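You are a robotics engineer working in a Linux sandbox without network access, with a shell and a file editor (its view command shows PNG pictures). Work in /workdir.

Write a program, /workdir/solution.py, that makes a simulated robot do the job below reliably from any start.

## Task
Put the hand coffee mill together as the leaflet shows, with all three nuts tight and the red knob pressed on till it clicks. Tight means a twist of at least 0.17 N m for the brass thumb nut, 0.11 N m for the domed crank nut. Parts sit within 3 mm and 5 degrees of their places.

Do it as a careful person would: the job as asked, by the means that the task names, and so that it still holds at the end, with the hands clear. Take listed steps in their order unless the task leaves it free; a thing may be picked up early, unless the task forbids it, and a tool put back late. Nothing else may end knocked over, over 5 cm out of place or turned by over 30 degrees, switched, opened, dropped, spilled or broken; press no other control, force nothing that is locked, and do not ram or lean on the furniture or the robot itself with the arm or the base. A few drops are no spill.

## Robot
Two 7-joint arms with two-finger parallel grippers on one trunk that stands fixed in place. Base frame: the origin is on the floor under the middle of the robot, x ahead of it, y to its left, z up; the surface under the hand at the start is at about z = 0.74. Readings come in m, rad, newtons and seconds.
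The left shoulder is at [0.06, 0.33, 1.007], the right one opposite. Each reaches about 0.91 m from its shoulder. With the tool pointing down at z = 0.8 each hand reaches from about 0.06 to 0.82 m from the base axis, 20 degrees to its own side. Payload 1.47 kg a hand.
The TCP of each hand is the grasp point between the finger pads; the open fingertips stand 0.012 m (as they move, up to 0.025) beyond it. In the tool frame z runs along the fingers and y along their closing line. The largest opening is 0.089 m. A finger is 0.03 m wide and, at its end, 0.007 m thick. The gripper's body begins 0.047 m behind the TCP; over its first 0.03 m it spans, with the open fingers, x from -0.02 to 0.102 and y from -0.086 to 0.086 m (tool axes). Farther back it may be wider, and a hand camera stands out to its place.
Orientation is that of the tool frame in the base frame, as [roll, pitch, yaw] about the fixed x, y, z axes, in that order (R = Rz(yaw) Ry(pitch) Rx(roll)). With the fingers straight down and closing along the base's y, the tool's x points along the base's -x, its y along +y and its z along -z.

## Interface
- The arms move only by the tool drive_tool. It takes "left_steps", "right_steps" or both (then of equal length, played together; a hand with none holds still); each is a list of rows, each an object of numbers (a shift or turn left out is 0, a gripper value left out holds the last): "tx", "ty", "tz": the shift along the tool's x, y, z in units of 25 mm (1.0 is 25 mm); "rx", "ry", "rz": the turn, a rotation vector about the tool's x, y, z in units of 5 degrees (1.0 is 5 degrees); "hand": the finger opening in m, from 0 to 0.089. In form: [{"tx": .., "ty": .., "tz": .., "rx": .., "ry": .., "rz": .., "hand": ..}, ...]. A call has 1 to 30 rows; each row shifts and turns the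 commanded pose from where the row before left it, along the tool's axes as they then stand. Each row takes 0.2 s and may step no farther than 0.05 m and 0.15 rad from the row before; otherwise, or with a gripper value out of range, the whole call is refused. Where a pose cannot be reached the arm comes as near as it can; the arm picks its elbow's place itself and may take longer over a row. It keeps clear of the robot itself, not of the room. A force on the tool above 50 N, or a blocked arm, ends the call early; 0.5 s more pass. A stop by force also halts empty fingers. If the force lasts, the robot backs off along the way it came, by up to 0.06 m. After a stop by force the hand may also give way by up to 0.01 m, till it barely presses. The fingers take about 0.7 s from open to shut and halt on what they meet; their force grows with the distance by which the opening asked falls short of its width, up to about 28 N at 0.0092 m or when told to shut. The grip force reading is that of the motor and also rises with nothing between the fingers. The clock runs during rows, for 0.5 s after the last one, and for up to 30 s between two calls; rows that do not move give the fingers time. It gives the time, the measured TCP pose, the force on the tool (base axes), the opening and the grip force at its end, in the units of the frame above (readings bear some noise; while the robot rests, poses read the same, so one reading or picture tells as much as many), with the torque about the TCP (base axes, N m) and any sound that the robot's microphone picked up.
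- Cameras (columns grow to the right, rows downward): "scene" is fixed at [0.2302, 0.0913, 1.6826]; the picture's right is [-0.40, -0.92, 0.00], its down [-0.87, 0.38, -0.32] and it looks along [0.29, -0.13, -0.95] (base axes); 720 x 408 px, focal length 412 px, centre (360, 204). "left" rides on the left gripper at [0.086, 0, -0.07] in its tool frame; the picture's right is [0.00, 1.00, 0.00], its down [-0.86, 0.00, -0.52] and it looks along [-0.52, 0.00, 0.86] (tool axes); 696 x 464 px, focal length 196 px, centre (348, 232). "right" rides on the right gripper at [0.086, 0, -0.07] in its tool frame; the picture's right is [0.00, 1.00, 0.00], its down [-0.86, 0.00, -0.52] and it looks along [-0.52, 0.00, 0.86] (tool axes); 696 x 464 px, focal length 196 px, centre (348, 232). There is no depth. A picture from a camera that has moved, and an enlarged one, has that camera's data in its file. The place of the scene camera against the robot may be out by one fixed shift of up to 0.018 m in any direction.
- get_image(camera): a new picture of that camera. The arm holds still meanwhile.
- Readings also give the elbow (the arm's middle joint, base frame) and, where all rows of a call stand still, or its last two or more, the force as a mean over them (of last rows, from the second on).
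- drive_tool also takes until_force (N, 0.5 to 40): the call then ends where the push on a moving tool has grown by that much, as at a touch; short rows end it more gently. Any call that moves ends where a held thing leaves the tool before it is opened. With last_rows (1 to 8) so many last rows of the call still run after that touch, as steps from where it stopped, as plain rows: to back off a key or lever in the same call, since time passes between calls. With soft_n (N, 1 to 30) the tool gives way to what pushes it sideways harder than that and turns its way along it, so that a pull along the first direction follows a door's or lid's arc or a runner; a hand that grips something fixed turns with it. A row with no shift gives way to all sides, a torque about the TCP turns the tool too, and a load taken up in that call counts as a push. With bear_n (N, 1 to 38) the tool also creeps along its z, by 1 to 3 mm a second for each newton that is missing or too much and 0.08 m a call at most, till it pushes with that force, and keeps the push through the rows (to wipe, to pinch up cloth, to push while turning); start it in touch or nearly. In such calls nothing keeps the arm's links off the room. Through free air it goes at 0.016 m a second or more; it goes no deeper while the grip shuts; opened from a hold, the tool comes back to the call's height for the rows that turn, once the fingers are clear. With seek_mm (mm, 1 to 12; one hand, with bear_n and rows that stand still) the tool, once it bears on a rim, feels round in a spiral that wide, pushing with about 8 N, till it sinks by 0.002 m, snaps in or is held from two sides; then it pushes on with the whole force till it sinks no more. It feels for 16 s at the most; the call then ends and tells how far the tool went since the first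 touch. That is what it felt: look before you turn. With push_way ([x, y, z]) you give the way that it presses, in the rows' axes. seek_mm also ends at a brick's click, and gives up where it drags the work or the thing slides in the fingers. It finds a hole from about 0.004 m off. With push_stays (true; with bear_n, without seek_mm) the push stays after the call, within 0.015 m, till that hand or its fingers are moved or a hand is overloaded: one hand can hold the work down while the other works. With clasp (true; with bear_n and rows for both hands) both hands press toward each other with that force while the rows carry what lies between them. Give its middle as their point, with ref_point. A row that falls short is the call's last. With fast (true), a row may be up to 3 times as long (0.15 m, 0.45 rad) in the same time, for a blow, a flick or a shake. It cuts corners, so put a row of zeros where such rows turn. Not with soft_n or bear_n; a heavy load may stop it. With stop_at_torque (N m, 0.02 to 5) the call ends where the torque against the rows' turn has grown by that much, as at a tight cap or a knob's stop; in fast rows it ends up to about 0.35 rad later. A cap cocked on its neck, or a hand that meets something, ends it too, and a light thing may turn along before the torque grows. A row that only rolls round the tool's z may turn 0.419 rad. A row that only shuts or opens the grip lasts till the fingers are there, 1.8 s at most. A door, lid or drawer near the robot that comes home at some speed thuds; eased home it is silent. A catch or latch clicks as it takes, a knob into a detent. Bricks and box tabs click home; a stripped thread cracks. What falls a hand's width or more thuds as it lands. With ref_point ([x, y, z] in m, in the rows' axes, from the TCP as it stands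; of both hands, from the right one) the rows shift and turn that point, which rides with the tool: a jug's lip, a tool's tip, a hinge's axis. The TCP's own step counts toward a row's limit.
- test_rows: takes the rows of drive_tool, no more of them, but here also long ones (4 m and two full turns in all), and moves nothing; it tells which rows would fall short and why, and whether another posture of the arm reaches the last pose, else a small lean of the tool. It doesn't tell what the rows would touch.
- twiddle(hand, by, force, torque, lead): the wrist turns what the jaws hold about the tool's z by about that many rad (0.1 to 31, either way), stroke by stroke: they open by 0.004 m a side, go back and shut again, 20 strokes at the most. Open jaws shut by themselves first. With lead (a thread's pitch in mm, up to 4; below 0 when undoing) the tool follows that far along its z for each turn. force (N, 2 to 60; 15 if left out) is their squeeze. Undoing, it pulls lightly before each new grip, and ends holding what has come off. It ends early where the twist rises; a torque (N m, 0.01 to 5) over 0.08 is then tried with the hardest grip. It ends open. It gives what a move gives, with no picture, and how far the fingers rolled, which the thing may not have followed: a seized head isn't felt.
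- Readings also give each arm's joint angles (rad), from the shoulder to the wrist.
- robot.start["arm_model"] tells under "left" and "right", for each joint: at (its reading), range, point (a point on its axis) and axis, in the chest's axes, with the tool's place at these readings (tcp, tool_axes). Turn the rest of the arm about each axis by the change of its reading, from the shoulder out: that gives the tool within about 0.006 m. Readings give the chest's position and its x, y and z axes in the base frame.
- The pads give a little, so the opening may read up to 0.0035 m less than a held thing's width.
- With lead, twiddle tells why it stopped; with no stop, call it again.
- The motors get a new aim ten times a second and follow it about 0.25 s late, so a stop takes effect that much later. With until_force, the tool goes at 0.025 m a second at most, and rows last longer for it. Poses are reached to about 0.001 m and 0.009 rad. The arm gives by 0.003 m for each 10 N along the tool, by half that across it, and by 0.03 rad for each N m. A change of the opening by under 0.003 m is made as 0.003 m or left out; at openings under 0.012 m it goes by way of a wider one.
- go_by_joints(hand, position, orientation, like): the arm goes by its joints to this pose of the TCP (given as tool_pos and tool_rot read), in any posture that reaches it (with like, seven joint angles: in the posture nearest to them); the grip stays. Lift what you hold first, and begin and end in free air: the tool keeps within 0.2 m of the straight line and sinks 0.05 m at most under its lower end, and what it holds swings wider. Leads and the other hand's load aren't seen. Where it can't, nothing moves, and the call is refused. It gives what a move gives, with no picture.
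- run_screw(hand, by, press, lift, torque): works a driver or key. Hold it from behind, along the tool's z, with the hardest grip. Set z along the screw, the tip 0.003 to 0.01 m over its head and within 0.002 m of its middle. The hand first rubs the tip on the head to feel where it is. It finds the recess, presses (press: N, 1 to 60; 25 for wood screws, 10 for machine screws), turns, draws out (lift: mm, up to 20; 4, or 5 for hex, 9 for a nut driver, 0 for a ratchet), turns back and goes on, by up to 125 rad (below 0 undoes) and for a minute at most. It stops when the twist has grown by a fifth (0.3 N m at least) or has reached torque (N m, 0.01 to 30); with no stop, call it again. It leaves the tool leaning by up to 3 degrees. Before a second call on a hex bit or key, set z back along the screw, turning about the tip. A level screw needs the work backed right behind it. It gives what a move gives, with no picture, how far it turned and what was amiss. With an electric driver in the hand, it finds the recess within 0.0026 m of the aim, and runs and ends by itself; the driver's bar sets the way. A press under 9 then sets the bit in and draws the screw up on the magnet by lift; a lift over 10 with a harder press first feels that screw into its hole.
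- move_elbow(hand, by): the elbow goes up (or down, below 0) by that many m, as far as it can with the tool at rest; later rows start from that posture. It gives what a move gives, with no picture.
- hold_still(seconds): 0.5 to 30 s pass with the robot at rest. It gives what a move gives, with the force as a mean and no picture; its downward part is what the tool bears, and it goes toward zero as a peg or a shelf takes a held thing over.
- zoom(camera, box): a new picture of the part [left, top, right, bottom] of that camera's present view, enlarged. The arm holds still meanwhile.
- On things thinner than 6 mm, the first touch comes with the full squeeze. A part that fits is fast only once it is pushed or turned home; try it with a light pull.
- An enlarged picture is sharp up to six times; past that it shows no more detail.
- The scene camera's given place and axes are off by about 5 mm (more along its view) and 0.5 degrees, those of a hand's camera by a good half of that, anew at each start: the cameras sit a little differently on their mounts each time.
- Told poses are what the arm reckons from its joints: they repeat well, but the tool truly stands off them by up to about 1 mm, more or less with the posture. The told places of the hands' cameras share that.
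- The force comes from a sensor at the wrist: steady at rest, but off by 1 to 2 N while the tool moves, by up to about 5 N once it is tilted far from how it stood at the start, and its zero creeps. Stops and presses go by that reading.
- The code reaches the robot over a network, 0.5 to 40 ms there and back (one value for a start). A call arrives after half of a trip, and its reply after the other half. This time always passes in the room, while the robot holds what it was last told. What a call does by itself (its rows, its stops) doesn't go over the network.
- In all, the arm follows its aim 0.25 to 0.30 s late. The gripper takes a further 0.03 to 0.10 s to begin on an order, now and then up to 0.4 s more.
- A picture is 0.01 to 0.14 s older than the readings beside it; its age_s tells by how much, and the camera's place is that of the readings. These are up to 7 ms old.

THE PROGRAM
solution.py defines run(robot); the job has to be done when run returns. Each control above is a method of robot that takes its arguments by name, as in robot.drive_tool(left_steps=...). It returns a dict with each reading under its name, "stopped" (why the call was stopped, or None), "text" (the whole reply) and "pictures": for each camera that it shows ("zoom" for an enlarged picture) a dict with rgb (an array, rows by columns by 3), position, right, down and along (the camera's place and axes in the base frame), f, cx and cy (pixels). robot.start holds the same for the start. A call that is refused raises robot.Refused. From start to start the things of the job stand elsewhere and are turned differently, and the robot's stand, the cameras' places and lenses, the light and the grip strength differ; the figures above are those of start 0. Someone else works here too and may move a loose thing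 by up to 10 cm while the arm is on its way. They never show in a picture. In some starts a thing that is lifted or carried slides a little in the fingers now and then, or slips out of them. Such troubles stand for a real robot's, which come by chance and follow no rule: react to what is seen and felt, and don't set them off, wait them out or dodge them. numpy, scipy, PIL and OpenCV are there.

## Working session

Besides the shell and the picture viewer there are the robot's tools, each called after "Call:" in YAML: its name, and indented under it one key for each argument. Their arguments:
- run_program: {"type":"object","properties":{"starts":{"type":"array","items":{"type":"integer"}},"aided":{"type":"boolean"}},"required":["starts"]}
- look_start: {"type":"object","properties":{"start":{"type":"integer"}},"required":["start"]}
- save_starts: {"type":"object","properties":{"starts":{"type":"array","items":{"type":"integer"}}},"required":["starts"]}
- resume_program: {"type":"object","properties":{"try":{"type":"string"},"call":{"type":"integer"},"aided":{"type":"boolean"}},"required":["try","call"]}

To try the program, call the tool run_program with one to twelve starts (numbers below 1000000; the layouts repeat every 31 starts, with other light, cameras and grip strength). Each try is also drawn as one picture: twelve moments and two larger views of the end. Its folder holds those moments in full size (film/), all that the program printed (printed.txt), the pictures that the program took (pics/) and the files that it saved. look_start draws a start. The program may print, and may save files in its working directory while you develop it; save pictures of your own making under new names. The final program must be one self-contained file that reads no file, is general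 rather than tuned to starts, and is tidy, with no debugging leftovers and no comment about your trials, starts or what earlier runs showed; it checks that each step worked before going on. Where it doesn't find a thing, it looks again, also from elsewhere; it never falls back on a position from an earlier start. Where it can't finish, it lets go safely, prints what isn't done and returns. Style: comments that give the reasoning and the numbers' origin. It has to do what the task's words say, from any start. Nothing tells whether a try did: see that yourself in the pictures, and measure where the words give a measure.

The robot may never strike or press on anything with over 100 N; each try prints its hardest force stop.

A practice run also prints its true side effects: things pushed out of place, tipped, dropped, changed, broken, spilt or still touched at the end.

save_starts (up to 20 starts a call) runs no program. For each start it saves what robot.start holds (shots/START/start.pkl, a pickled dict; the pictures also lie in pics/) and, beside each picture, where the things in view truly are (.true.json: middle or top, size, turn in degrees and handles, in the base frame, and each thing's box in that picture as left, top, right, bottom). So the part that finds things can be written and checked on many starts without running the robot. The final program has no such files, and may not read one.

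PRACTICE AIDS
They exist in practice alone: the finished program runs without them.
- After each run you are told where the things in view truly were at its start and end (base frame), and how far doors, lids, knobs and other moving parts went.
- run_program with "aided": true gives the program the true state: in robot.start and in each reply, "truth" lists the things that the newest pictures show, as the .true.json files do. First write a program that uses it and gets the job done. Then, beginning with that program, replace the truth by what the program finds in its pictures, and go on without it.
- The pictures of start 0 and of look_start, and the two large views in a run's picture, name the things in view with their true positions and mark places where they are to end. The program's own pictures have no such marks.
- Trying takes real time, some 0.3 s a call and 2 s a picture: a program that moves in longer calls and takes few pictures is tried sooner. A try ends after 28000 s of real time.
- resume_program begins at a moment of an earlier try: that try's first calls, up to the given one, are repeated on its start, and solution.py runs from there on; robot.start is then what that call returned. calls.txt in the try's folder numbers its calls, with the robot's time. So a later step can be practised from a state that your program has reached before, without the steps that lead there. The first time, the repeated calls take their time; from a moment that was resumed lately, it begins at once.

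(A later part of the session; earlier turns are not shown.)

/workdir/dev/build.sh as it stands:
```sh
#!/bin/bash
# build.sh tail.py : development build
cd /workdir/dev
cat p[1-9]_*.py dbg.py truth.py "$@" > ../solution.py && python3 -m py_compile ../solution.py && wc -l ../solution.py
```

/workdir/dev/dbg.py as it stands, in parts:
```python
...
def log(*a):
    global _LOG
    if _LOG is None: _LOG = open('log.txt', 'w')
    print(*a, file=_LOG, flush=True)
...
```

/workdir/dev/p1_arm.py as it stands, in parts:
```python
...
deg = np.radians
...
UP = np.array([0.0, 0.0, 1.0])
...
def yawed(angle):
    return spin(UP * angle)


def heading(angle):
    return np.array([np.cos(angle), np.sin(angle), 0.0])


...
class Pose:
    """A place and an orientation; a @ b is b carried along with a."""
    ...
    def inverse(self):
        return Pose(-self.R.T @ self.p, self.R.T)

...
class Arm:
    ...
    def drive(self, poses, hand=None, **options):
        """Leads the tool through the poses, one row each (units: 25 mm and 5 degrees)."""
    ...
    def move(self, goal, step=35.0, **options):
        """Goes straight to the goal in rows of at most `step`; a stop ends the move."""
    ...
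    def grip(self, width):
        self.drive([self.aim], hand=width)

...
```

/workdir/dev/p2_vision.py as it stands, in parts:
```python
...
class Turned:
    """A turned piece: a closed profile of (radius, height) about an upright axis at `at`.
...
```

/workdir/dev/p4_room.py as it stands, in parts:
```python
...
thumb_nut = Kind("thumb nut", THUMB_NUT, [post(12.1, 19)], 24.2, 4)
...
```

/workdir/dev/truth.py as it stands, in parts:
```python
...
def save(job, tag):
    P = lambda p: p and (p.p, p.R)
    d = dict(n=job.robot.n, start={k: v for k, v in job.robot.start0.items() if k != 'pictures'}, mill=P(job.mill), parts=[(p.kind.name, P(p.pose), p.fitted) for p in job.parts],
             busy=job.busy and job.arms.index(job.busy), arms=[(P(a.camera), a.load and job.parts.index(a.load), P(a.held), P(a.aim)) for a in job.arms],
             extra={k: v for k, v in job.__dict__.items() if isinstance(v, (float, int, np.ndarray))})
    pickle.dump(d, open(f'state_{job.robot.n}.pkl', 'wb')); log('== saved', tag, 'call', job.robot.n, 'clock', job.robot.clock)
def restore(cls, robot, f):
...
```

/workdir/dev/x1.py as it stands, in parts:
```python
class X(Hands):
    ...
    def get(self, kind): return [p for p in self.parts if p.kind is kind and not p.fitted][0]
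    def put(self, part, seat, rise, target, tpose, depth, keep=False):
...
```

```bash
cd /workdir/dev; for f in dbg.py truth.py x1.py x2.py x3.py off.py lay.py mont.py; do echo "#### $f"; cat $f; done
```

```text
#### dbg.py


# ---------------------------------------------------------------- development only
import pickle, time, os
np.set_printoptions(suppress=True, precision=2, linewidth=170)
_LOG = None
_N = [0]
def log(*a):
    global _LOG
    if _LOG is None: _LOG = open('log.txt', 'w')
    print(*a, file=_LOG, flush=True)
def overlay(view, items, gain=1.4):
    im = cv2.convertScaleAbs(view.rgb[..., ::-1], alpha=gain)
    for k, (shape, pose) in enumerate(items):
        for u in view.project(edges_in(view, shape, pose)[0]):
            cv2.circle(im, (int(u[0] * 16), int(u[1] * 16)), 14, ((0, 255, 0), (255, 0, 255), (255, 255, 0))[k % 3], -1, cv2.LINE_AA, 4)
    return im
def show(tag, view, *items):
    _N[0] += 1
    os.makedirs('ov', exist_ok=True)
    cv2.imwrite(f'ov/{_N[0]:03d}_{tag}.jpg', overlay(view, items), [1, 90])
    d = {k: v for k, v in view.__dict__.items() if k not in ('log', 'tool', 'eye')}
    pickle.dump((d, (view.tool.p, view.tool.R), (view.eye.p, view.eye.R), [(p.p, p.R) for s, p in items]), open(f'ov/{_N[0]:03d}_{tag}.pkl', 'wb'))
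def load_view(f):
    d, tool, eye, poses = pickle.load(open(f, 'rb'))
    v = View.__new__(View); v.__dict__.update(d); v.tool = Pose(*tool); v.eye = Pose(*eye)
    v.log = cv2.GaussianBlur(np.log(v.rgb.astype(np.float32) + 12), (0, 0), 0.9)
    return v, [Pose(*p) for p in poses]
class Spy:
    """counts calls and logs the replies"""
    def __init__(s, robot, n=0): s.r = robot; s.start = s.start0 = robot.start; s.Refused = robot.Refused; s.n = n; s.t0 = time.time(); s.clock = 0
    def __getattr__(s, name):
        f = getattr(s.r, name)
        def call(**kw):
            r = f(**kw); s.n += 1; s.last = r
            side = kw.get('hand') or ('left' if 'left_steps' in kw else 'right')
            if 'clock' in r and name not in ('zoom', 'get_image', 'test_rows'):
                s.clock = r['clock']
                extra = [l for l in r['text'].split('\n') if not l.startswith(('left_', 'right_', 'clock', 'chest', 'left joints', 'right joints'))]
                opts = {k: (v if isinstance(v, bool) else np.round(v, 2).tolist()) for k, v in kw.items() if not k.endswith('steps') and k not in ('position', 'orientation', 'like', 'hand')}
                rows = kw.get(side + '_steps', [])
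                log(f"   #{s.n} t{r['clock']} {side[0]} {name[:5]} {len(rows)} {opts or ''} p{np.array(r[side + '_tool_pos']) * 1000} F{r[side + '_contact_force']} M{r[side + '_moment']} w{r[side + '_width'] * 1000:.1f}", *[e[:int(os.environ.get('W', 400))].replace('the force on the tool changed by as much as was asked; the commanded pose now lies on the row\'s line, as far along as the tool got', 'TOUCH') for e in extra])
            return r
        return call
#### truth.py


NAMES = {'grounds drawer': drawer, 'ring burr': ring, 'burr spindle': spindle, 'bean hopper': hopper, 'white bearing bush': bush, 'wooden hopper cover': cover,
         'brass spacer collar': collar, 'crank arm': crank, 'brass thumb nut': thumb_nut, 'domed crank nut': domed_nut, 'red crank knob': knob}
KINDS = {k.name: k for k in NAMES.values()}
def true_part(t):
    k = NAMES[t['name']]; c = np.array(t['centre']) * 1000; yaw = deg(t['yaw'])
    if k is drawer: yaw += np.pi / 2; return Part(k, Pose([*(c - 30.5 * heading(yaw))[:2], BENCH], yawed(yaw)))
    if k is crank: return Part(k, Pose([*(c - 38.5 * heading(yaw))[:2], BENCH], yawed(yaw)))
    if k is hopper: yaw += np.pi / 4
    if k is knob: return Part(k, Pose(c + 19 * heading(yaw), yawed(yaw) @ spin([0, -np.pi / 2, 0])))
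    return Part(k, Pose([c[0], c[1], BENCH + 12 * (k is spindle)], yawed(yaw)))
def from_truth(job, things):
    job.parts = [true_part(t) for t in things if t['name'] in NAMES]
    b = [t for t in things if t['name'] == 'coffee mill box'][0]
    job.mill = Pose([b['centre'][0] * 1000 + 10, b['centre'][1] * 1000, BENCH])
def save(job, tag):
    P = lambda p: p and (p.p, p.R)
    d = dict(n=job.robot.n, start={k: v for k, v in job.robot.start0.items() if k != 'pictures'}, mill=P(job.mill), parts=[(p.kind.name, P(p.pose), p.fitted) for p in job.parts],
             busy=job.busy and job.arms.index(job.busy), arms=[(P(a.camera), a.load and job.parts.index(a.load), P(a.held), P(a.aim)) for a in job.arms],
             extra={k: v for k, v in job.__dict__.items() if isinstance(v, (float, int, np.ndarray))})
    pickle.dump(d, open(f'state_{job.robot.n}.pkl', 'wb')); log('== saved', tag, 'call', job.robot.n, 'clock', job.robot.clock)
def restore(cls, robot, f):
    d = pickle.load(open(f, 'rb')); P = lambda p: p and Pose(*p)
    spy = Spy(robot, d['n']); now = robot.start; spy.start = spy.start0 = d['start']
    job = cls(spy); job.mill = P(d['mill']); job.__dict__.update(d['extra'])
    for name, pose, fitted in d['parts']:
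        job.parts.append(Part(KINDS[name], P(pose))); job.parts[-1].fitted = fitted
    job.busy = None if d['busy'] is None else job.arms[d['busy']]
    for a, (cam, load, held, aim) in zip(job.arms, d['arms']):
        a.camera = P(cam); a.load = None if load is None else job.parts[load]; a.held = P(held); a.read(now); a.aim = P(aim)
    return job
#### x1.py

class X(Hands):
    def calibrate(self):
        self.busy = self.arms[1]
        for arm in self.arms:
            self.travel(arm, Pose([430, arm.sign * 60, 1000], attitude(0, deg(35))))
            views = []
            for w in (88.7, 16):
                arm.grip(w); views.append(arm.picture([203, 230, 493, 423]))
            arm.camera, sup = camera_from_fingers(views)
            log('cal', arm.side, arm.camera.p - CAMERA.p, spin_of(arm.camera.R @ CAMERA.R.T) * 1000, sup)
            for v in views: show('fing', v)
    def get(self, kind): return [p for p in self.parts if p.kind is kind and not p.fitted][0]
    def put(self, part, seat, rise, target, tpose, depth, keep=False):
        goals = part.kind.alike(seat)
        plan = self.plan(part, goals, rise * UP)
        arm = plan[0]
        self.pick(part, *plan)
        self.gauge(arm, arm.look((arm.tool @ arm.held).p, part.kind.radius + 5))
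        cost, q = rate(arm, [g @ arm.held.inverse() for g in goals], part.kind.opening, self.solids(arm, part), rise * UP)
        goal = goals[cost.argmin()]
        tool = goal @ arm.held.inverse()
        F = level_frame(tool); out = F[:, 0] * np.sign(F[:, 0] @ tool.R[:, 0])
        back = part.kind.width / 2 + 25
        self.travel(arm, tool + (rise + 8) * UP - back * out, q[cost.argmin()])
        view = arm.look((arm.tool @ arm.held).p + back / 2 * out, 55)
        self.gauge(arm, view)
        t2, sup = fit([view], target, tpose, [3, 3, 0, 0, 0, 0.01], search=3)
        log('target', t2.p - tpose.p, np.degrees(t2.yaw - tpose.yaw), sup); show('target', view, (target, t2))
        goal = t2 @ tpose.inverse() @ goal
        tool = goal @ arm.held.inverse()
        arm.move(tool + rise * UP); arm.move(tool + (depth + 3) * UP, step=4, until_force=5)
        save(self, 'above ' + part.kind.name)
        arm.move(tool + -6 * UP, step=1.5, until_force=4)
        log('seat', part.kind.name, self.mill.inward((arm.tool @ arm.held).p), (arm.tool @ arm.held).p - goal.p)
        if keep: return arm, goal
        self.release(arm, rise + 10); part.fitted = True
        view = arm.look(part.pose.p, 60)
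        p2, sup = fit([view], part.kind.shape, part.pose, [2, 2, 2, 0, 0, 0.02])
        log('after', self.mill.inward(p2.p), sup); show('after', view, (part.kind.shape, p2))
        save(self, part.kind.name)

#### x2.py

def run(robot):
    job = Hands(Spy(robot)); from_truth(job, robot.start['truth'])
    job.busy = job.arms[0]; arm = job.arms[1]
    for az, P in ((20, [660, -40, 900]), (60, [430, -10, 840])):
        g = Pose(P, attitude(deg(az), deg(30)))
        job.travel(arm, g); cmd = g
        def rep(tag):
            print(f'{tag:10s}', arm.tool.p - cmd.p, (spin_of(arm.tool.R @ cmd.R.T) * 1000).round(0), (arm.q * 1000).round(0))
        def go(d, n=1, z=0, **o):
            nonlocal cmd
            P = [cmd + np.array(d) * (k + 1) / n for k in range(n)]; P += [P[-1]] * z
            arm.drive(arm.rows(P, cmd), **o); cmd = P[-1]; rep(f'{d}{n},{z}'.replace(' ', ''))
        rep('swing')
        arm.read(job.robot.hold_still(seconds=1)); rep('hold')
        go([0, 0, 0]); go([0, 0, 0], 10)
        go([1, 0, 0]); go([0, 0, 0]); go([-1, 0, 0]); go([0, 1, 0]); go([0, -1, 0], 1, 4); go([0, 0, -.5]); go([0, 0, -.5])
        go([0, 0, -20], 10); go([0, 0, 0], 5); go([0, 0, -3], 3); go([0, 0, -3], 3, until_force=4); go([30, 0, 0]); go([0, 0, 0], 5)
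        job.travel(arm, cmd, arm.q); rep('swing')
        cmd = cmd + [0.5, 0, 0]; arm.swing(cmd, arm.q); rep('swing.5')
        cmd = cmd + [0, 0.5, 0]; arm.swing(cmd, arm.q); rep('swing.5')
        go([0, 0, -2], 2); go([0, 0, -2], 2); go([0, 0, 60], 3)
#### x3.py

def run(robot):
    job = restore(X, robot, '/workdir/runs/018_start0/state_180.pkl')
    arm = job.busy; arm.grip(34); arm.move(arm.aim + 60 * UP)
    at = lambda z, x=0, y=0, yaw=0: job.mill @ Pose([x, y, z], yawed(yaw))
    part = job.get(thumb_nut)
    job.put(part, at(96.5, *STUDS[1][:2]), 25, [stud(STUDS[1])], job.mill, 7)
    seat = np.r_[part.pose.p[:2], 830.5]
    arm, hold, B, q = job.stroke(part, seat)
    P = lambda b: Pose(seat, yawed(b)) @ hold
    b = B[len(B) // 3]
    job.travel(arm, P(b) + 50 * UP, q); arm.grip(30)
    view = arm.look(part.pose.p, 40)
    p2, sup = fit([view], THUMB_NUT, part.pose, [3, 3, 0, 0, 0, 0], search=4); log('nut', p2.p, sup); show('nut', view, (THUMB_NUT, p2))
    seat[:2] = p2.p[:2]
    arm.move(P(b), step=5, until_force=5)
    job.seat, job.b = seat, b
    save(job, 'roll')
    f, l = heading(b), heading(b + np.pi / 2)
    s = 4.5
    for a in (-12, -6, 0, 6, 11):
        arm.move(P(b) + a * f - s * l); log('static', a, arm.force @ f, arm.force @ l)
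    arm.move(P(b) + 11 * f + s * l); log('static', arm.force @ f, arm.force @ l)
    cyc = [(3, 1), (-5, 1), (-13, 1), (-13, 0), (-13, -1), (-5, -1), (3, -1), (11, -1), (11, 0), (11, 1)]
    for k in range(1):
        arm.drive([P(b) + a * f + s * c * l for a, c in cyc * 3])
    arm.move(P(b))
#### off.py
import sys,glob,json
sys.path.insert(0,'/workdir/dev')
exec(''.join(open(f).read() for f in sorted(glob.glob('/workdir/dev/p[1-9]_*.py'))+['/workdir/dev/dbg.py','/workdir/dev/truth.py']))
import lay
log=print
class Fake:
    def __init__(s,n): s.start=pickle.load(open(f'/workdir/shots/{n}/start.pkl','rb'))
def rim(view, pose, r, z, at=(0,0), reach=1.2, quiet=False, arc=None):
    """circle fit in the plane z of the part frame"""
    c=np.array([at[0],at[1],z],float); a=np.linspace(0,2*np.pi,120,endpoint=False)
    for rc in np.geomspace(reach,0.25,8):
        d=np.c_[np.cos(a),np.sin(a),0*a]; P=pose.outward(c+r*d); T=np.c_[-np.sin(a),np.cos(a),0*a]@pose.R.T
        ok=view.shows(P); sc=view.f/view.eye.inward(P)[:,2].mean()
        uv,n=view.normals(P,T); off,st=view.nearest_edges(uv,n,max(rc*sc,1.5))
        J=np.array([((view.project(P+1e-3*m)-uv)*n).sum(1)*1e3/sc for m in (pose.R[:,0],pose.R[:,1],d@pose.R.T)]).T
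        x=robust_step(J,off/sc,ok*(st>0.015)*1.0,rc/2.5,np.zeros(3),[5,5,5]); c[:2]+=x[:2]; r+=x[2]
    e=pose.inward(view.eye.p)-c
    if not quiet: print(f'  z{z} r {r:.2f} centre {c[:2]} eye {e} inl {np.mean(ok*(st>0.015)*(abs(off/sc)<.12)):.2f}')
    return c,r,e
def V(run,n): return load_view(glob.glob(f'/workdir/runs/{run}_*/ov/{n:03d}_*.pkl')[0] if isinstance(run,str) else glob.glob(f'/workdir/runs/{run:03d}_*/ov/{n:03d}_*.pkl')[0])
def crop(view,c,half,size=400,items=(),gain=1.4):
    u=view.project(np.array(c,float)); sc=view.f/view.eye.inward(np.array(c,float))[2]; k=size/(2*half*sc)
    M=np.array([[k,0,size/2-k*u[0]],[0,k,size/2-k*u[1]]]); im=cv2.warpAffine(cv2.convertScaleAbs(view.rgb[...,::-1],alpha=gain),M,(size,size),flags=cv2.INTER_CUBIC)
    for j,(sh,p) in enumerate(items):
        for w in view.project(edges_in(view,sh,p)[0]):
            w=M@[*w,1]; cv2.circle(im,(int(w[0]*16),int(w[1]*16)),16,((0,255,0),(255,0,255))[j%2],-1,cv2.LINE_AA,4)
    return im
def sheet(ims,cols,f='/tmp/m1.png'):
    ims=ims+[ims[0]*0]*(-len(ims)%cols); cv2.imwrite(f,np.vstack([np.hstack(ims[i:i+cols]) for i in range(0,len(ims),cols)]))
def tri(views, pose, r, z, at=(0,0), reach=1.0):
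    A=[];b=[];R=[]
    for v in views:
        c,rr,e=rim(v,pose,r,z,at,reach,True); d=unit(e); M=np.eye(3)-np.outer(d,d); A.append(M); b.append(M@c); R.append((rr,e[2]))
    x=np.linalg.lstsq(np.vstack(A),np.concatenate(b),rcond=None)[0]
    print('  tri',x,'r',np.array([rr*(1-(x[2]-z)/h) for rr,h in R]),'res',np.array([np.linalg.norm(M@x-y) for M,y in zip(A,b)])); return x
#### lay.py
import json,glob,numpy as np
K={'grounds drawer':'Dr','ring burr':'Ri','burr spindle':'Sp','bean hopper':'Ho','white bearing bush':'Bu','wooden hopper cover':'Cv','brass spacer collar':'Cl','crank arm':'Cr','brass thumb nut':'Tn','domed crank nut':'Dn','red crank knob':'Kn'}
def things(s):
    T={}
    for c in ('scene','left','right'):
        for t in json.load(open(f'/workdir/shots/{s}/pics/000_{c}.true.json'))['things']:
            T[(t['name'],tuple(t['centre']))]=t
    return list(T.values())
def boxpos(T):
    box=[t for t in T if t['name']=='coffee mill box']
    if box: return np.array(box[0]['centre'][:2])*1000+[10,0]
    hw=sorted([t['centre'][:2] for t in T if t['name']=='black handwheel'])
    if len(hw)==3: return np.array(hw[0])*1000-[-172,283]
    sp=[t for t in T if t['name']=='burr spindle'][0]
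    return np.array(sp['centre'][:2])*1000-[73,-205]
if __name__=='__main__':
  for s in range(16):
    T=things(s); b=boxpos(T)
    out=[]
    for t in T:
        p=np.array(t['centre'][:2])*1000-b
        k=K.get(t['name'])
        if k: out.append(f"{k}({p[0]:.0f},{p[1]:.0f}"+(f",{t['yaw']:.0f}" if k in('Dr','Cr','Kn','Ho') else '')+")")
    print(s,b,' '.join(out))
#### mont.py
import sys
from PIL import Image, ImageDraw
# mont.py out cols width files...
out,cols,w=sys.argv[1],int(sys.argv[2]),int(sys.argv[3]); fs=sys.argv[4:]
ims=[Image.open(f).convert('RGB') for f in fs]
ims=[i.resize((w,int(i.size[1]*w/i.size[0])),Image.LANCZOS) for i in ims]
h=max(i.size[1] for i in ims)
m=Image.new('RGB',(cols*w,h*((len(ims)+cols-1)//cols)))
d=ImageDraw.Draw(m)
for k,i in enumerate(ims):
    m.paste(i,((k%cols)*w,(k//cols)*h)); d.text(((k%cols)*w+3,(k//cols)*h+3),fs[k].split('/')[-1][:-4],fill=(255,255,0))
m.save(out)
```

View /workdir/start0/pics/000_scene.png

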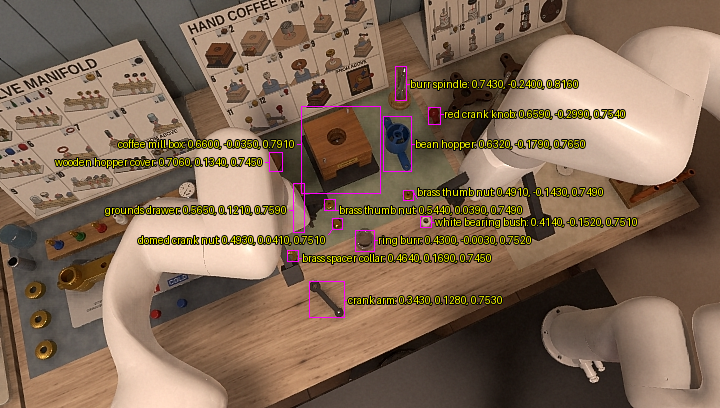

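```bash
cd /workdir/dev; cat > x3.py <<'EOF'

def tr(job, name, near=None):
    r = job.robot.get_image(camera='scene')
    r2 = job.robot.get_image(camera=job.busy.side) if job.busy else r
    T = [t for t in r['truth'] + r2['truth'] if name in t['name']]
    if near is not None: T.sort(key=lambda t: np.linalg.norm(np.array(t['centre'][:2]) * 1000 - near[:2]))
    return [(t['centre'], t['yaw']) for t in T[:1]]
def run(robot):
    job = restore(X, robot, '/workdir/runs/020_start0/state_204.pkl')
    arm = job.busy; seat, b = job.seat, job.b
    hold = Pose(seat, yawed(b)).inverse() @ arm.aim
    P = lambda b: Pose(seat, yawed(b)) @ hold
    log('hold', hold.p, np.degrees(np.arccos(-hold.R[2, 2])), np.degrees(b))
    f, l = heading(b), heading(b + np.pi / 2)
    s = 4.5
    log(tr(job, 'thumb', seat))
    cyc = [(3, 1), (-5, 1), (-13, 1), (-13, 0), (-13, -1), (-5, -1), (3, -1), (11, -1), (11, 0), (11, 1)]
    arm.move(P(b) + 11 * f); arm.move(P(b) + 11 * f + s * l)
    log(tr(job, 'thumb', seat))
    for k in range(2):
        arm.drive([P(b) + a * f + s * c * l for a, c in cyc[:5]]); log(tr(job, 'thumb', seat))
        arm.drive([P(b) + a * f + s * c * l for a, c in cyc[5:]]); log(tr(job, 'thumb', seat))
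    for k in range(2):
        arm.drive([P(b) + a * f + s * c * l for a, c in cyc]); log(tr(job, 'thumb', seat))
    for k in range(3):
        arm.drive([P(b) + a * f + s * c * l for a, c in cyc * 3]); log(tr(job, 'thumb', seat))
    arm.move(P(b)); log(tr(job, 'mill box'))
    save(job, 'rolled')
EOF
./build.sh x1.py x3.py
```

```text
1032 ../solution.py
```

Call:
resume_program:
  try: "020_start0"
  call: 204
  aided: true

```text
start 0: the program ran to its end; ended at 401 s after 36 calls; force stops 0; side effects: none; picture: runs/021_start0/film.png
truly, at the start (base frame, m): grounds drawer middle [0.565, 0.121, 0.759], turned -101.0 degrees; ring burr middle [0.43, -0.003, 0.752], turned 39.0 degrees; burr spindle middle [0.743, -0.24, 0.816], turned -90.0 degrees; bean hopper middle [0.632, -0.179, 0.765], turned -48.0 degrees; white bearing bush middle [0.414, -0.152, 0.751], turned -171.0 degrees; wooden hopper cover middle [0.706, 0.134, 0.745], turned -4.0 degrees; brass spacer collar middle [0.464, 0.169, 0.745], turned 39.0 degrees; crank arm middle [0.343, 0.128, 0.753], turned -159.0 degrees; brass thumb nut middle [0.544, 0.039, 0.749], turned -114.0 degrees; brass thumb nut middle [0.491, -0.143, 0.749], turned -144.0 degrees; domed crank nut middle [0.493, 0.041, 0.751], turned -115.0 degrees; red crank knob middle [0.659, -0.299, 0.754], turned 169.0 degrees; black handwheel middle [0.498, 0.248, 0.746], turned -90.0 degrees; black handwheel middle [0.574, 0.248, 0.746], turned -90.0 degrees; black handwheel middle [0.65, 0.248, 0.746], turned -90.0 degrees; coffee mill box middle [0.66, -0.035, 0.791], turned -90.0 degrees
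truly, at the end (base frame, m): grounds drawer middle [0.565, 0.121, 0.759], turned -101.0 degrees; ring burr middle [0.666, -0.034, 0.825], turned -107.0 degrees; burr spindle middle [0.666, -0.034, 0.86], turned -75.0 degrees; bean hopper middle [0.667, -0.035, 0.85], turned -90.0 degrees; white bearing bush middle [0.414, -0.152, 0.751], turned -171.0 degrees; wooden hopper cover middle [0.706, 0.134, 0.745], turned -4.0 degrees; brass spacer collar middle [0.464, 0.169, 0.745], turned 39.0 degrees; crank arm middle [0.343, 0.128, 0.753], turned -159.0 degrees; brass thumb nut middle [0.618, 0.015, 0.84], turned 151.0 degrees; brass thumb nut middle [0.715, -0.084, 0.842], turned 54.0 degrees; domed crank nut middle [0.493, 0.041, 0.751], turned -115.0 degrees; red crank knob middle [0.659, -0.299, 0.754], turned 169.0 degrees; coffee mill box middle [0.658, -0.034, 0.791], turned -91.0 degrees; coffee mill leaflet middle [0.887, -0.02, 0.873], turned -90.0 degrees; spindle rest middle [0.743, -0.24, 0.753], turned -90.0 degrees; three-armed plate middle [0.702, -0.405, 0.746], turned -90.0 degrees
```

```bash
cd /workdir; cat runs/021_start0/log.txt | cut -c1-220
```

```text
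hold [-5.63  0.   33.9 ] 30.000000000000018 80.0
[([0.715, -0.084, 0.846], 53.0)]
   #207 t367.6 r drive 1  p[717.8 -77.  864.3] F[0.1, -0.2, 0.3] M[-0.01, 0.03, 0.01] w29.6
   #208 t368.4 r drive 1  p[713.8 -76.5 864.3] F[2.0, -0.6, 0.6] M[-0.06, -0.04, -0.01] w29.9
[([0.715, -0.084, 0.846], 53.0)]
   #211 t370.0 r drive 5  p[ 716.2 -100.2  863.6] F[-3.0, -0.3, 0.7] M[-0.04, 0.04, 0.03] w29.9
[([0.715, -0.084, 0.846], 6.0)]
   #214 t371.7 r drive 5  p[714.4 -76.  865.2] F[3.0, 0.4, 0.6] M[-0.03, -0.04, 0.02] w29.9
[([0.715, -0.084, 0.846], -54.0)]
   #217 t373.4 r drive 5  p[ 715.8 -100.6  863.9] F[-3.0, -0.2, 1.1] M[0.0, 0.04, 0.03] w29.9
[([0.715, -0.084, 0.846], -103.0)]
   #220 t375.0 r drive 5  p[713.5 -76.6 864.5] F[1.3, -1.3, 0.4] M[0.03, 0.0, 0.01] w29.6
[([0.715, -0.084, 0.846], -166.0)]
   #223 t377.7 r drive 10  p[713.8 -76.  865. ] F[3.2, 0.1, -0.3] M[0.03, -0.02, 0.02] w29.9
[([0.715, -0.084, 0.846], 96.0)]
   #226 t380.3 r drive 10  p[714.2 -76.1 865.1] F[3.0, -0.2, 0.3] M[-0.01, -0.04, 0.01] w29.9
[([0.715, -0.084, 0.845], -5.0)]
   #229 t387.0 r drive 30  p[713.8 -76.3 865. ] F[2.5, 0.0, 0.3] M[0.0, 0.0, 0.02] w29.9
[([0.715, -0.084, 0.844], 20.0)]
   #232 t393.6 r drive 30  p[714.1 -75.9 865. ] F[2.5, 0.1, 0.1] M[-0.02, -0.04, 0.01] w29.9
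[([0.715, -0.084, 0.843], 35.0)]
   #235 t400.3 r drive 30  p[713.4 -75.8 864.8] F[2.6, 0.2, 0.2] M[-0.01, -0.02, 0.02] w29.9
[([0.715, -0.084, 0.842], 56.0)]
   #238 t401.1 r drive 1  p[715.2 -86.5 864.8] F[-0.1, 0.0, 0.3] M[-0.01, -0.01, -0.03] w29.6
[([0.658, -0.034, 0.791], -91.0)]
== saved rolled call 240 clock 401.1
```

```bash
cd /workdir/dev; cat > x0.py <<'EOF'

def tr(job, name, near=None):
    r = job.robot.get_image(camera='scene')
    r2 = job.robot.get_image(camera=job.busy.side) if job.busy else r
    T = [t for t in r['truth'] + r2['truth'] if name in t['name']]
    if near is not None: T.sort(key=lambda t: np.linalg.norm(np.array(t['centre'][:2]) * 1000 - near[:2]))
    return [(t['centre'], t['yaw']) for t in T[:1]]
TIP = [Turned([(0, -14), (5.4, -14), (3.8, -14), (3.8, -3), (2.95, 0), (0, 0)], [4], [2])]
EOF
cat > x3.py <<'EOF'

def run(robot):
    job = restore(X, robot, '/workdir/runs/021_start0/state_240.pkl')
    arm = job.busy; seat, b = job.seat, job.b
    hold = thumb_nut.hold(0, deg(30))
    P = lambda b: Pose(seat, yawed(b)) @ hold
    f, l = heading(b), heading(b + np.pi / 2)
    s = 4.5
    cyc = [(3, 1), (-8, 1), (-17, 1), (-17, 0), (-17, -1), (-6, -1), (5, -1), (14, -1), (14, 0), (14, 1)]
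    arm.move(P(b) + 14 * f); arm.move(P(b) + 14 * f + s * l)
    log(tr(job, 'thumb', seat))
    for k in range(3):
        arm.drive([P(b) + a * f + s * c * l for a, c in cyc * 3]); log(tr(job, 'thumb', seat))
    arm.move(P(b)); log(tr(job, 'mill box'))
    B = deg([80, 75, 70, 65, 60, 55, 50])
    for k in range(4):
        arm.drive([P(c) for c in B], hand=0, stop_at_torque=0.24); log(tr(job, 'thumb', seat))
        arm.grip(32); arm.move(P(B[0]))
    arm.move(arm.aim + 70 * UP)
    log(tr(job, 'mill box'))
    save(job, 'nut 2 tight')
    at = lambda z, x=0, y=0, yaw=0: job.mill @ Pose([x, y, z], yawed(yaw))
    job.put(job.get(bush), at(126.5), 66, TIP, at(184), 58)
    log(tr(job, 'bush'), tr(job, 'spindle'))
    job.put(job.get(cover), at(135), 57, TIP, at(184), 49)
    log(tr(job, 'cover'))
    job.put(job.get(collar), at(149.5), 43, TIP, at(184), 35)
    log(tr(job, 'collar'))
EOF
./build.sh x0.py x1.py x3.py
```

```text
1040 ../solution.py
```

Call:
resume_program:
  try: "021_start0"
  call: 240
  aided: true

```text
start 0: the program crashed; ended at 503 s after 80 calls; force stops 0; side effects: none; picture: runs/022_start0/film.png
truly, at the start (base frame, m): grounds drawer middle [0.565, 0.121, 0.759], turned -101.0 degrees; ring burr middle [0.43, -0.003, 0.752], turned 39.0 degrees; burr spindle middle [0.743, -0.24, 0.816], turned -90.0 degrees; bean hopper middle [0.632, -0.179, 0.765], turned -48.0 degrees; white bearing bush middle [0.414, -0.152, 0.751], turned -171.0 degrees; wooden hopper cover middle [0.706, 0.134, 0.745], turned -4.0 degrees; brass spacer collar middle [0.464, 0.169, 0.745], turned 39.0 degrees; crank arm middle [0.343, 0.128, 0.753], turned -159.0 degrees; brass thumb nut middle [0.544, 0.039, 0.749], turned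 -114.0 degrees; brass thumb nut middle [0.491, -0.143, 0.749], turned -144.0 degrees; domed crank nut middle [0.493, 0.041, 0.751], turned -115.0 degrees; red crank knob middle [0.659, -0.299, 0.754], turned 169.0 degrees; black handwheel middle [0.498, 0.248, 0.746], turned -90.0 degrees; black handwheel middle [0.574, 0.248, 0.746], turned -90.0 degrees; black handwheel middle [0.65, 0.248, 0.746], turned -90.0 degrees; coffee mill box middle [0.66, -0.035, 0.791], turned -90.0 degrees
truly, at the end (base frame, m): grounds drawer middle [0.565, 0.121, 0.759], turned -101.0 degrees; ring burr middle [0.667, -0.038, 0.825], turned -108.0 degrees; burr spindle middle [0.667, -0.038, 0.86], turned -76.0 degrees; bean hopper middle [0.667, -0.039, 0.85], turned -91.0 degrees; white bearing bush middle [0.667, -0.038, 0.877], turned 170.0 degrees; wooden hopper cover middle [0.668, -0.035, 0.89], turned -29.0 degrees; brass spacer collar middle [0.464, 0.169, 0.745], turned 39.0 degrees; crank arm middle [0.343, 0.128, 0.753], turned -159.0 degrees; brass thumb nut middle [0.62, 0.012, 0.84], turned 149.0 degrees; brass thumb nut middle [0.714, -0.089, 0.84], turned 37.0 degrees; domed crank nut middle [0.493, 0.041, 0.751], turned -115.0 degrees; red crank knob middle [0.659, -0.299, 0.754], turned 169.0 degrees; coffee mill box middle [0.659, -0.038, 0.791], turned -92.0 degrees; coffee mill leaflet middle [0.887, -0.02, 0.873], turned -90.0 degrees; spindle rest middle [0.743, -0.24, 0.753], turned -90.0 degrees; white stone filter middle [0.403, -0.532, 0.757], turned -90.0 degrees
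Traceback (most recent call last):
  File "solution.py", line 1039, in run
    job.put(job.get(collar), at(149.5), 43, TIP, at(184), 35)
    ~~~~~~~^^^^^^^^^^^^^^^^^^^^^^^^^^^^^^^^^^^^^^^^^^^^^^^^^^
  File "solution.py", line 987, in put
    arm = plan[0]
          ~~~~^^^
TypeError: 'NoneType' object is not subscriptable
```

```bash
cd /workdir; cat runs/022_start0/log.txt | cut -c1-260; ls runs/022_start0/ov
```

```text
   #241 t402.2 r drive 1  p[718.1 -74.5 864.7] F[0.2, 0.0, 0.8] M[-0.05, 0.04, 0.01] w29.6
   #242 t402.9 r drive 1  p[714.1 -74.  865.2] F[2.2, -0.5, 0.5] M[-0.02, 0.01, 0.01] w29.6
[([0.715, -0.084, 0.842], 54.0)]
   #245 t409.6 r drive 30  p[714.3 -73.7 865.1] F[2.1, -0.7, 1.1] M[-0.03, 0.02, -0.03] w29.2
[([0.714, -0.085, 0.841], -60.0)]
   #248 t416.2 r drive 30  p[714.3 -74.5 865.1] F[2.3, -0.6, 0.9] M[-0.05, -0.03, -0.04] w29.2
[([0.715, -0.085, 0.841], 57.0)]
   #251 t422.9 r drive 30  p[715.1 -75.1 865. ] F[3.7, -1.3, -0.2] M[-0.07, 0.0, -0.03] w29.2
[([0.715, -0.088, 0.841], 56.0)]
   #254 t423.9 r drive 1  p[715.3 -87.8 865.3] F[-0.1, -0.4, 0.3] M[0.01, -0.01, -0.02] w29.6
[([0.66, -0.037, 0.791], -91.0)]
   #257 t426.0 r drive 7 {'stop_at_torque': 0.24} p[715.7 -88.1 865.3] F[-0.8, -0.5, 1.7] M[-0.05, -0.11, -0.16] w23.1 stopped in row 5 (right hand): the torque grew by the amount asked; the commanded pose is now the measured one
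[([0.715, -0.088, 0.84], 44.0)]
   #260 t427.1 r drive 1  p[715.6 -88.1 865.3] F[-0.2, -0.2, 0.4] M[-0.01, -0.01, -0.03] w32.5
   #261 t428.2 r drive 2  p[715.1 -88.3 865.1] F[-0.3, -0.5, 0.5] M[0.02, -0.02, -0.03] w32.5
   #262 t430.1 r drive 7 {'stop_at_torque': 0.24} p[715.7 -87.3 864.9] F[-2.4, -0.7, 1.6] M[-0.07, 0.11, -0.12] w22.8 stopped in row 6 (right hand): the torque grew by the amount asked; the commanded pose is now the measured one
[([0.714, -0.089, 0.84], 42.0)]
   #265 t431.1 r drive 1  p[716.1 -86.6 865.3] F[0.0, -0.4, 0.6] M[0.01, 0.03, 0.01] w32.5
   #266 t432.3 r drive 3  p[715.8 -88.2 865. ] F[0.3, 0.2, 0.7] M[-0.07, 0.05, 0.01] w32.5
   #267 t434.2 r drive 7 {'stop_at_torque': 0.24} p[715.9 -86.3 865.1] F[-3.1, -1.0, 1.3] M[-0.07, -0.03, -0.21] w22.8 stopped in row 7 (right hand): the torque grew by the amount asked; the commanded pose is now the measured one
[([0.714, -0.089, 0.84], 39.0)]
   #270 t435.3 r drive 1  p[715.9 -85.9 865.1] F[-0.3, 0.1, 0.2] M[-0.03, -0.01, -0.04] w32.0
   #271 t436.5 r drive 3  p[715.4 -86.6 865. ] F[-0.2, -0.3, 0.7] M[-0.01, -0.02, -0.03] w32.0
   #272 t438.5 r drive 7 {'stop_at_torque': 0.24} p[715.3 -87.6 864.7] F[-0.7, 0.7, 0.7] M[-0.02, 0.08, -0.25] w22.8 stopped in row 7 (right hand): the torque grew by the amount asked; the commanded pose is now the measured one
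[([0.714, -0.089, 0.84], 37.0)]
   #275 t439.6 r drive 1  p[715.2 -86.7 865. ] F[-0.4, -0.1, 0.7] M[-0.04, 0.0, -0.03] w32.5
   #276 t440.7 r drive 3  p[715.7 -88.5 864.7] F[-0.1, 0.2, 0.4] M[-0.03, 0.0, -0.04] w32.5
   #277 t441.9 r drive 2  p[715.3 -88.  934.9] F[0.1, -0.1, 0.6] M[-0.03, 0.02, -0.01] w32.5
[([0.659, -0.038, 0.791], -92.0)]
== saved nut 2 tight call 279 clock 441.9
plan bush 14.461966863214943 ('left', np.float64(29.999999999999993), np.float64(-6.00000000000001))
   #280 t449.6 r go_by 0  p[ 309.8 -400.  1070.3] F[0.1, -0.3, 0.3] M[0.03, 0.04, -0.02] w32.5
   #281 t454.0 l go_by 0  p[ 408.4 -151.2  839.9] F[0.4, 0.3, 0.6] M[-0.03, 0.09, -0.06] w34.3
   #282 t454.9 l drive 1  p[ 408.7 -150.5  840. ] F[0.3, 0.3, 0.6] M[-0.03, 0.09, -0.05] w34.3
look bush [ 415.21 -152.8   740.  ] [ 1.21 -0.8  -0.  ] 0.0 0.6820041
   #284 t456.2 l drive 1  p[ 410.1 -152.1  830.5] F[0.2, 0.2, 0.6] M[-0.01, 0.08, -0.04] w34.3
   #285 t458.7 l drive 10 {'until_force': 6} p[ 409.7 -152.3  780.8] F[0.4, 0.3, 0.8] M[-0.02, 0.1, -0.05] w34.3
   #286 t459.7 l drive 1  p[ 409.6 -151.7  780.8] F[0.4, 0.0, 0.7] M[0.0, 0.1, -0.03] w23.6
   #287 t462.0 l drive 5  p[ 409.8 -153.   840.5] F[0.4, 0.1, 0.5] M[0.01, 0.08, -0.04] w23.6
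gauge bush [ 0.91 -0.01 -2.39] [ 0.01 -0.41  0.01] 0.84399575
   #289 t465.5 l go_by 0  p[634.1 -14.6 983.4] F[0.2, -0.1, 0.4] M[0.03, 0.05, -0.03] w23.6
gauge bush [ 0.11 -0.04 -0.42] [-0.5   0.38  0.  ] 0.83723724
target [-3.57 -1.11 -0.  ] -6.051434076959473e-13 0.4131379
   #291 t466.9 l drive 2  p[662.3 -34.  975.9] F[0.2, 0.1, 0.4] M[0.0, 0.07, -0.04] w23.6
   #292 t467.8 l drive 2 {'until_force': 5} p[662.5 -34.  971.3] F[0.3, 0.0, 0.5] M[0.02, 0.07, -0.04] w23.6
== saved above bush call 292 clock 467.8
   #293 t472.0 l drive 30 {'until_force': 4} p[663.9 -34.  951. ] F[-0.1, 0.1, 1.2] M[0.03, 0.05, -0.02] w23.6 stopped in row 18 (left hand): TOUCH
seat bush [ -1.82  -1.45 167.42] [ 1.75 -0.34 40.92]
   #294 t473.1 l drive 1  p[664.1 -34.1 951. ] F[0.1, 0.1, 0.6] M[0.02, 0.05, -0.03] w34.0
   #295 t474.8 l drive 6  p[ 663.1  -34.3 1027.4] F[0.0, -0.2, 0.5] M[0.05, 0.03, -0.01] w34.0
after [ -1.97  -1.39 167.25] 0.24387695
== saved bush call 296 clock 474.8
[([0.667, -0.038, 0.877], 170.0)] [([0.667, -0.038, 0.86], -76.0)]
plan cover 4.894015075911433 ('left', np.float64(29.999999999999993), np.float64(-4.0))
   #301 t478.2 l go_by 0  p[702.6 134.5 826.4] F[0.3, 0.3, 0.2] M[-0.01, 0.07, -0.05] w34.0
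   #302 t479.4 l drive 1  p[702.7 133.8 828.1] F[0.3, 0.2, 0.7] M[0.0, 0.08, -0.04] w70.0
look cover [707.83 133.97 740.  ] [ 1.83 -0.03 -0.  ] 0.0 0.36652246
   #304 t480.5 l drive 1  p[704.8 134.  818.7] F[0.2, 0.2, 0.5] M[-0.02, 0.06, -0.05] w70.0
   #305 t483.3 l drive 11 {'until_force': 6} p[703.6 133.7 769.1] F[0.1, 0.0, 0.6] M[0.01, 0.05, -0.02] w70.0
   #306 t485.0 l drive 1  p[703.5 133.9 768.9] F[0.1, 0.0, 0.6] M[0.02, 0.06, -0.03] w60.0
   #307 t486.5 l drive 5  p[703.8 133.8 828.6] F[0.3, -0.1, 0.3] M[0.01, 0.08, -0.03] w60.0
gauge cover [ 1.03 -0.   -3.42] [0.   5.69 0.  ] 0.8477081
   #309 t488.9 l go_by 0  p[ 606.5    1.8 1022.4] F[-0.1, -0.3, 0.5] M[0.07, 0.02, -0.01] w60.0
   #310 t489.9 l go_by 0  p[620.   -6.8 972.7] F[0.1, -0.1, 0.4] M[0.05, 0.04, -0.02] w60.0
gauge cover [-0.11 -0.03 -0.17] [-0.31  4.69 -0.  ] 0.82045454
target [-3.27  1.26 -0.  ] -1.2883605855553179e-12 0.47783047
   #312 t491.1 l drive 2  p[664.6 -32.3 964.3] F[0.0, -0.1, 0.2] M[0.04, 0.04, -0.02] w60.0
   #313 t492.1 l drive 2 {'until_force': 5} p[664.6 -32.4 959.6] F[0.2, -0.1, 0.3] M[0.03, 0.06, -0.03] w60.0
== saved above cover call 313 clock 492.1
   #314 t498.7 l drive 30 {'until_force': 4} p[665.3 -32.8 917.7] F[-0.2, 0.2, 3.2] M[-0.01, 0.02, -0.03] w60.0
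   #315 t500.0 l drive 9 {'until_force': 4} p[665.4 -32.9 917.7] F[-0.3, 0.1, 1.3] M[0.04, 0.02, -0.01] w60.0 stopped in row 4 (left hand): TOUCH
seat cover [ -1.77   0.46 145.19] [ 1.49 -0.79 10.19]
   #316 t500.9 l drive 1  p[665.4 -32.9 917.5] F[-0.1, -0.3, 0.4] M[0.05, 0.01, 0.0] w70.0
   #317 t502.5 l drive 5  p[665.1 -33.2 984.8] F[-0.1, 0.1, 0.1] M[0.02, 0.0, -0.03] w70.0
after [ -1.19  -0.39 144.11] 0.4334507
== saved cover call 318 clock 502.5
[([0.668, -0.035, 0.89], -29.0)]
plan collar inf None
001_look.jpg
001_look.pkl
002_held.jpg
002_held.pkl
003_held.jpg
003_held.pkl
004_target.jpg
004_target.pkl
005_after.jpg
005_after.pkl
006_look.jpg
006_look.pkl
007_held.jpg
007_held.pkl
008_held.jpg
008_held.pkl
009_target.jpg
009_target.pkl
010_after.jpg
010_after.pkl
```

```bash
cd /workdir; python3 dev/mont.py /tmp/m1.png 2 700 runs/022_start0/ov/{004_target,005_after,009_target,010_after}.jpg
```

```text
(no output)
```

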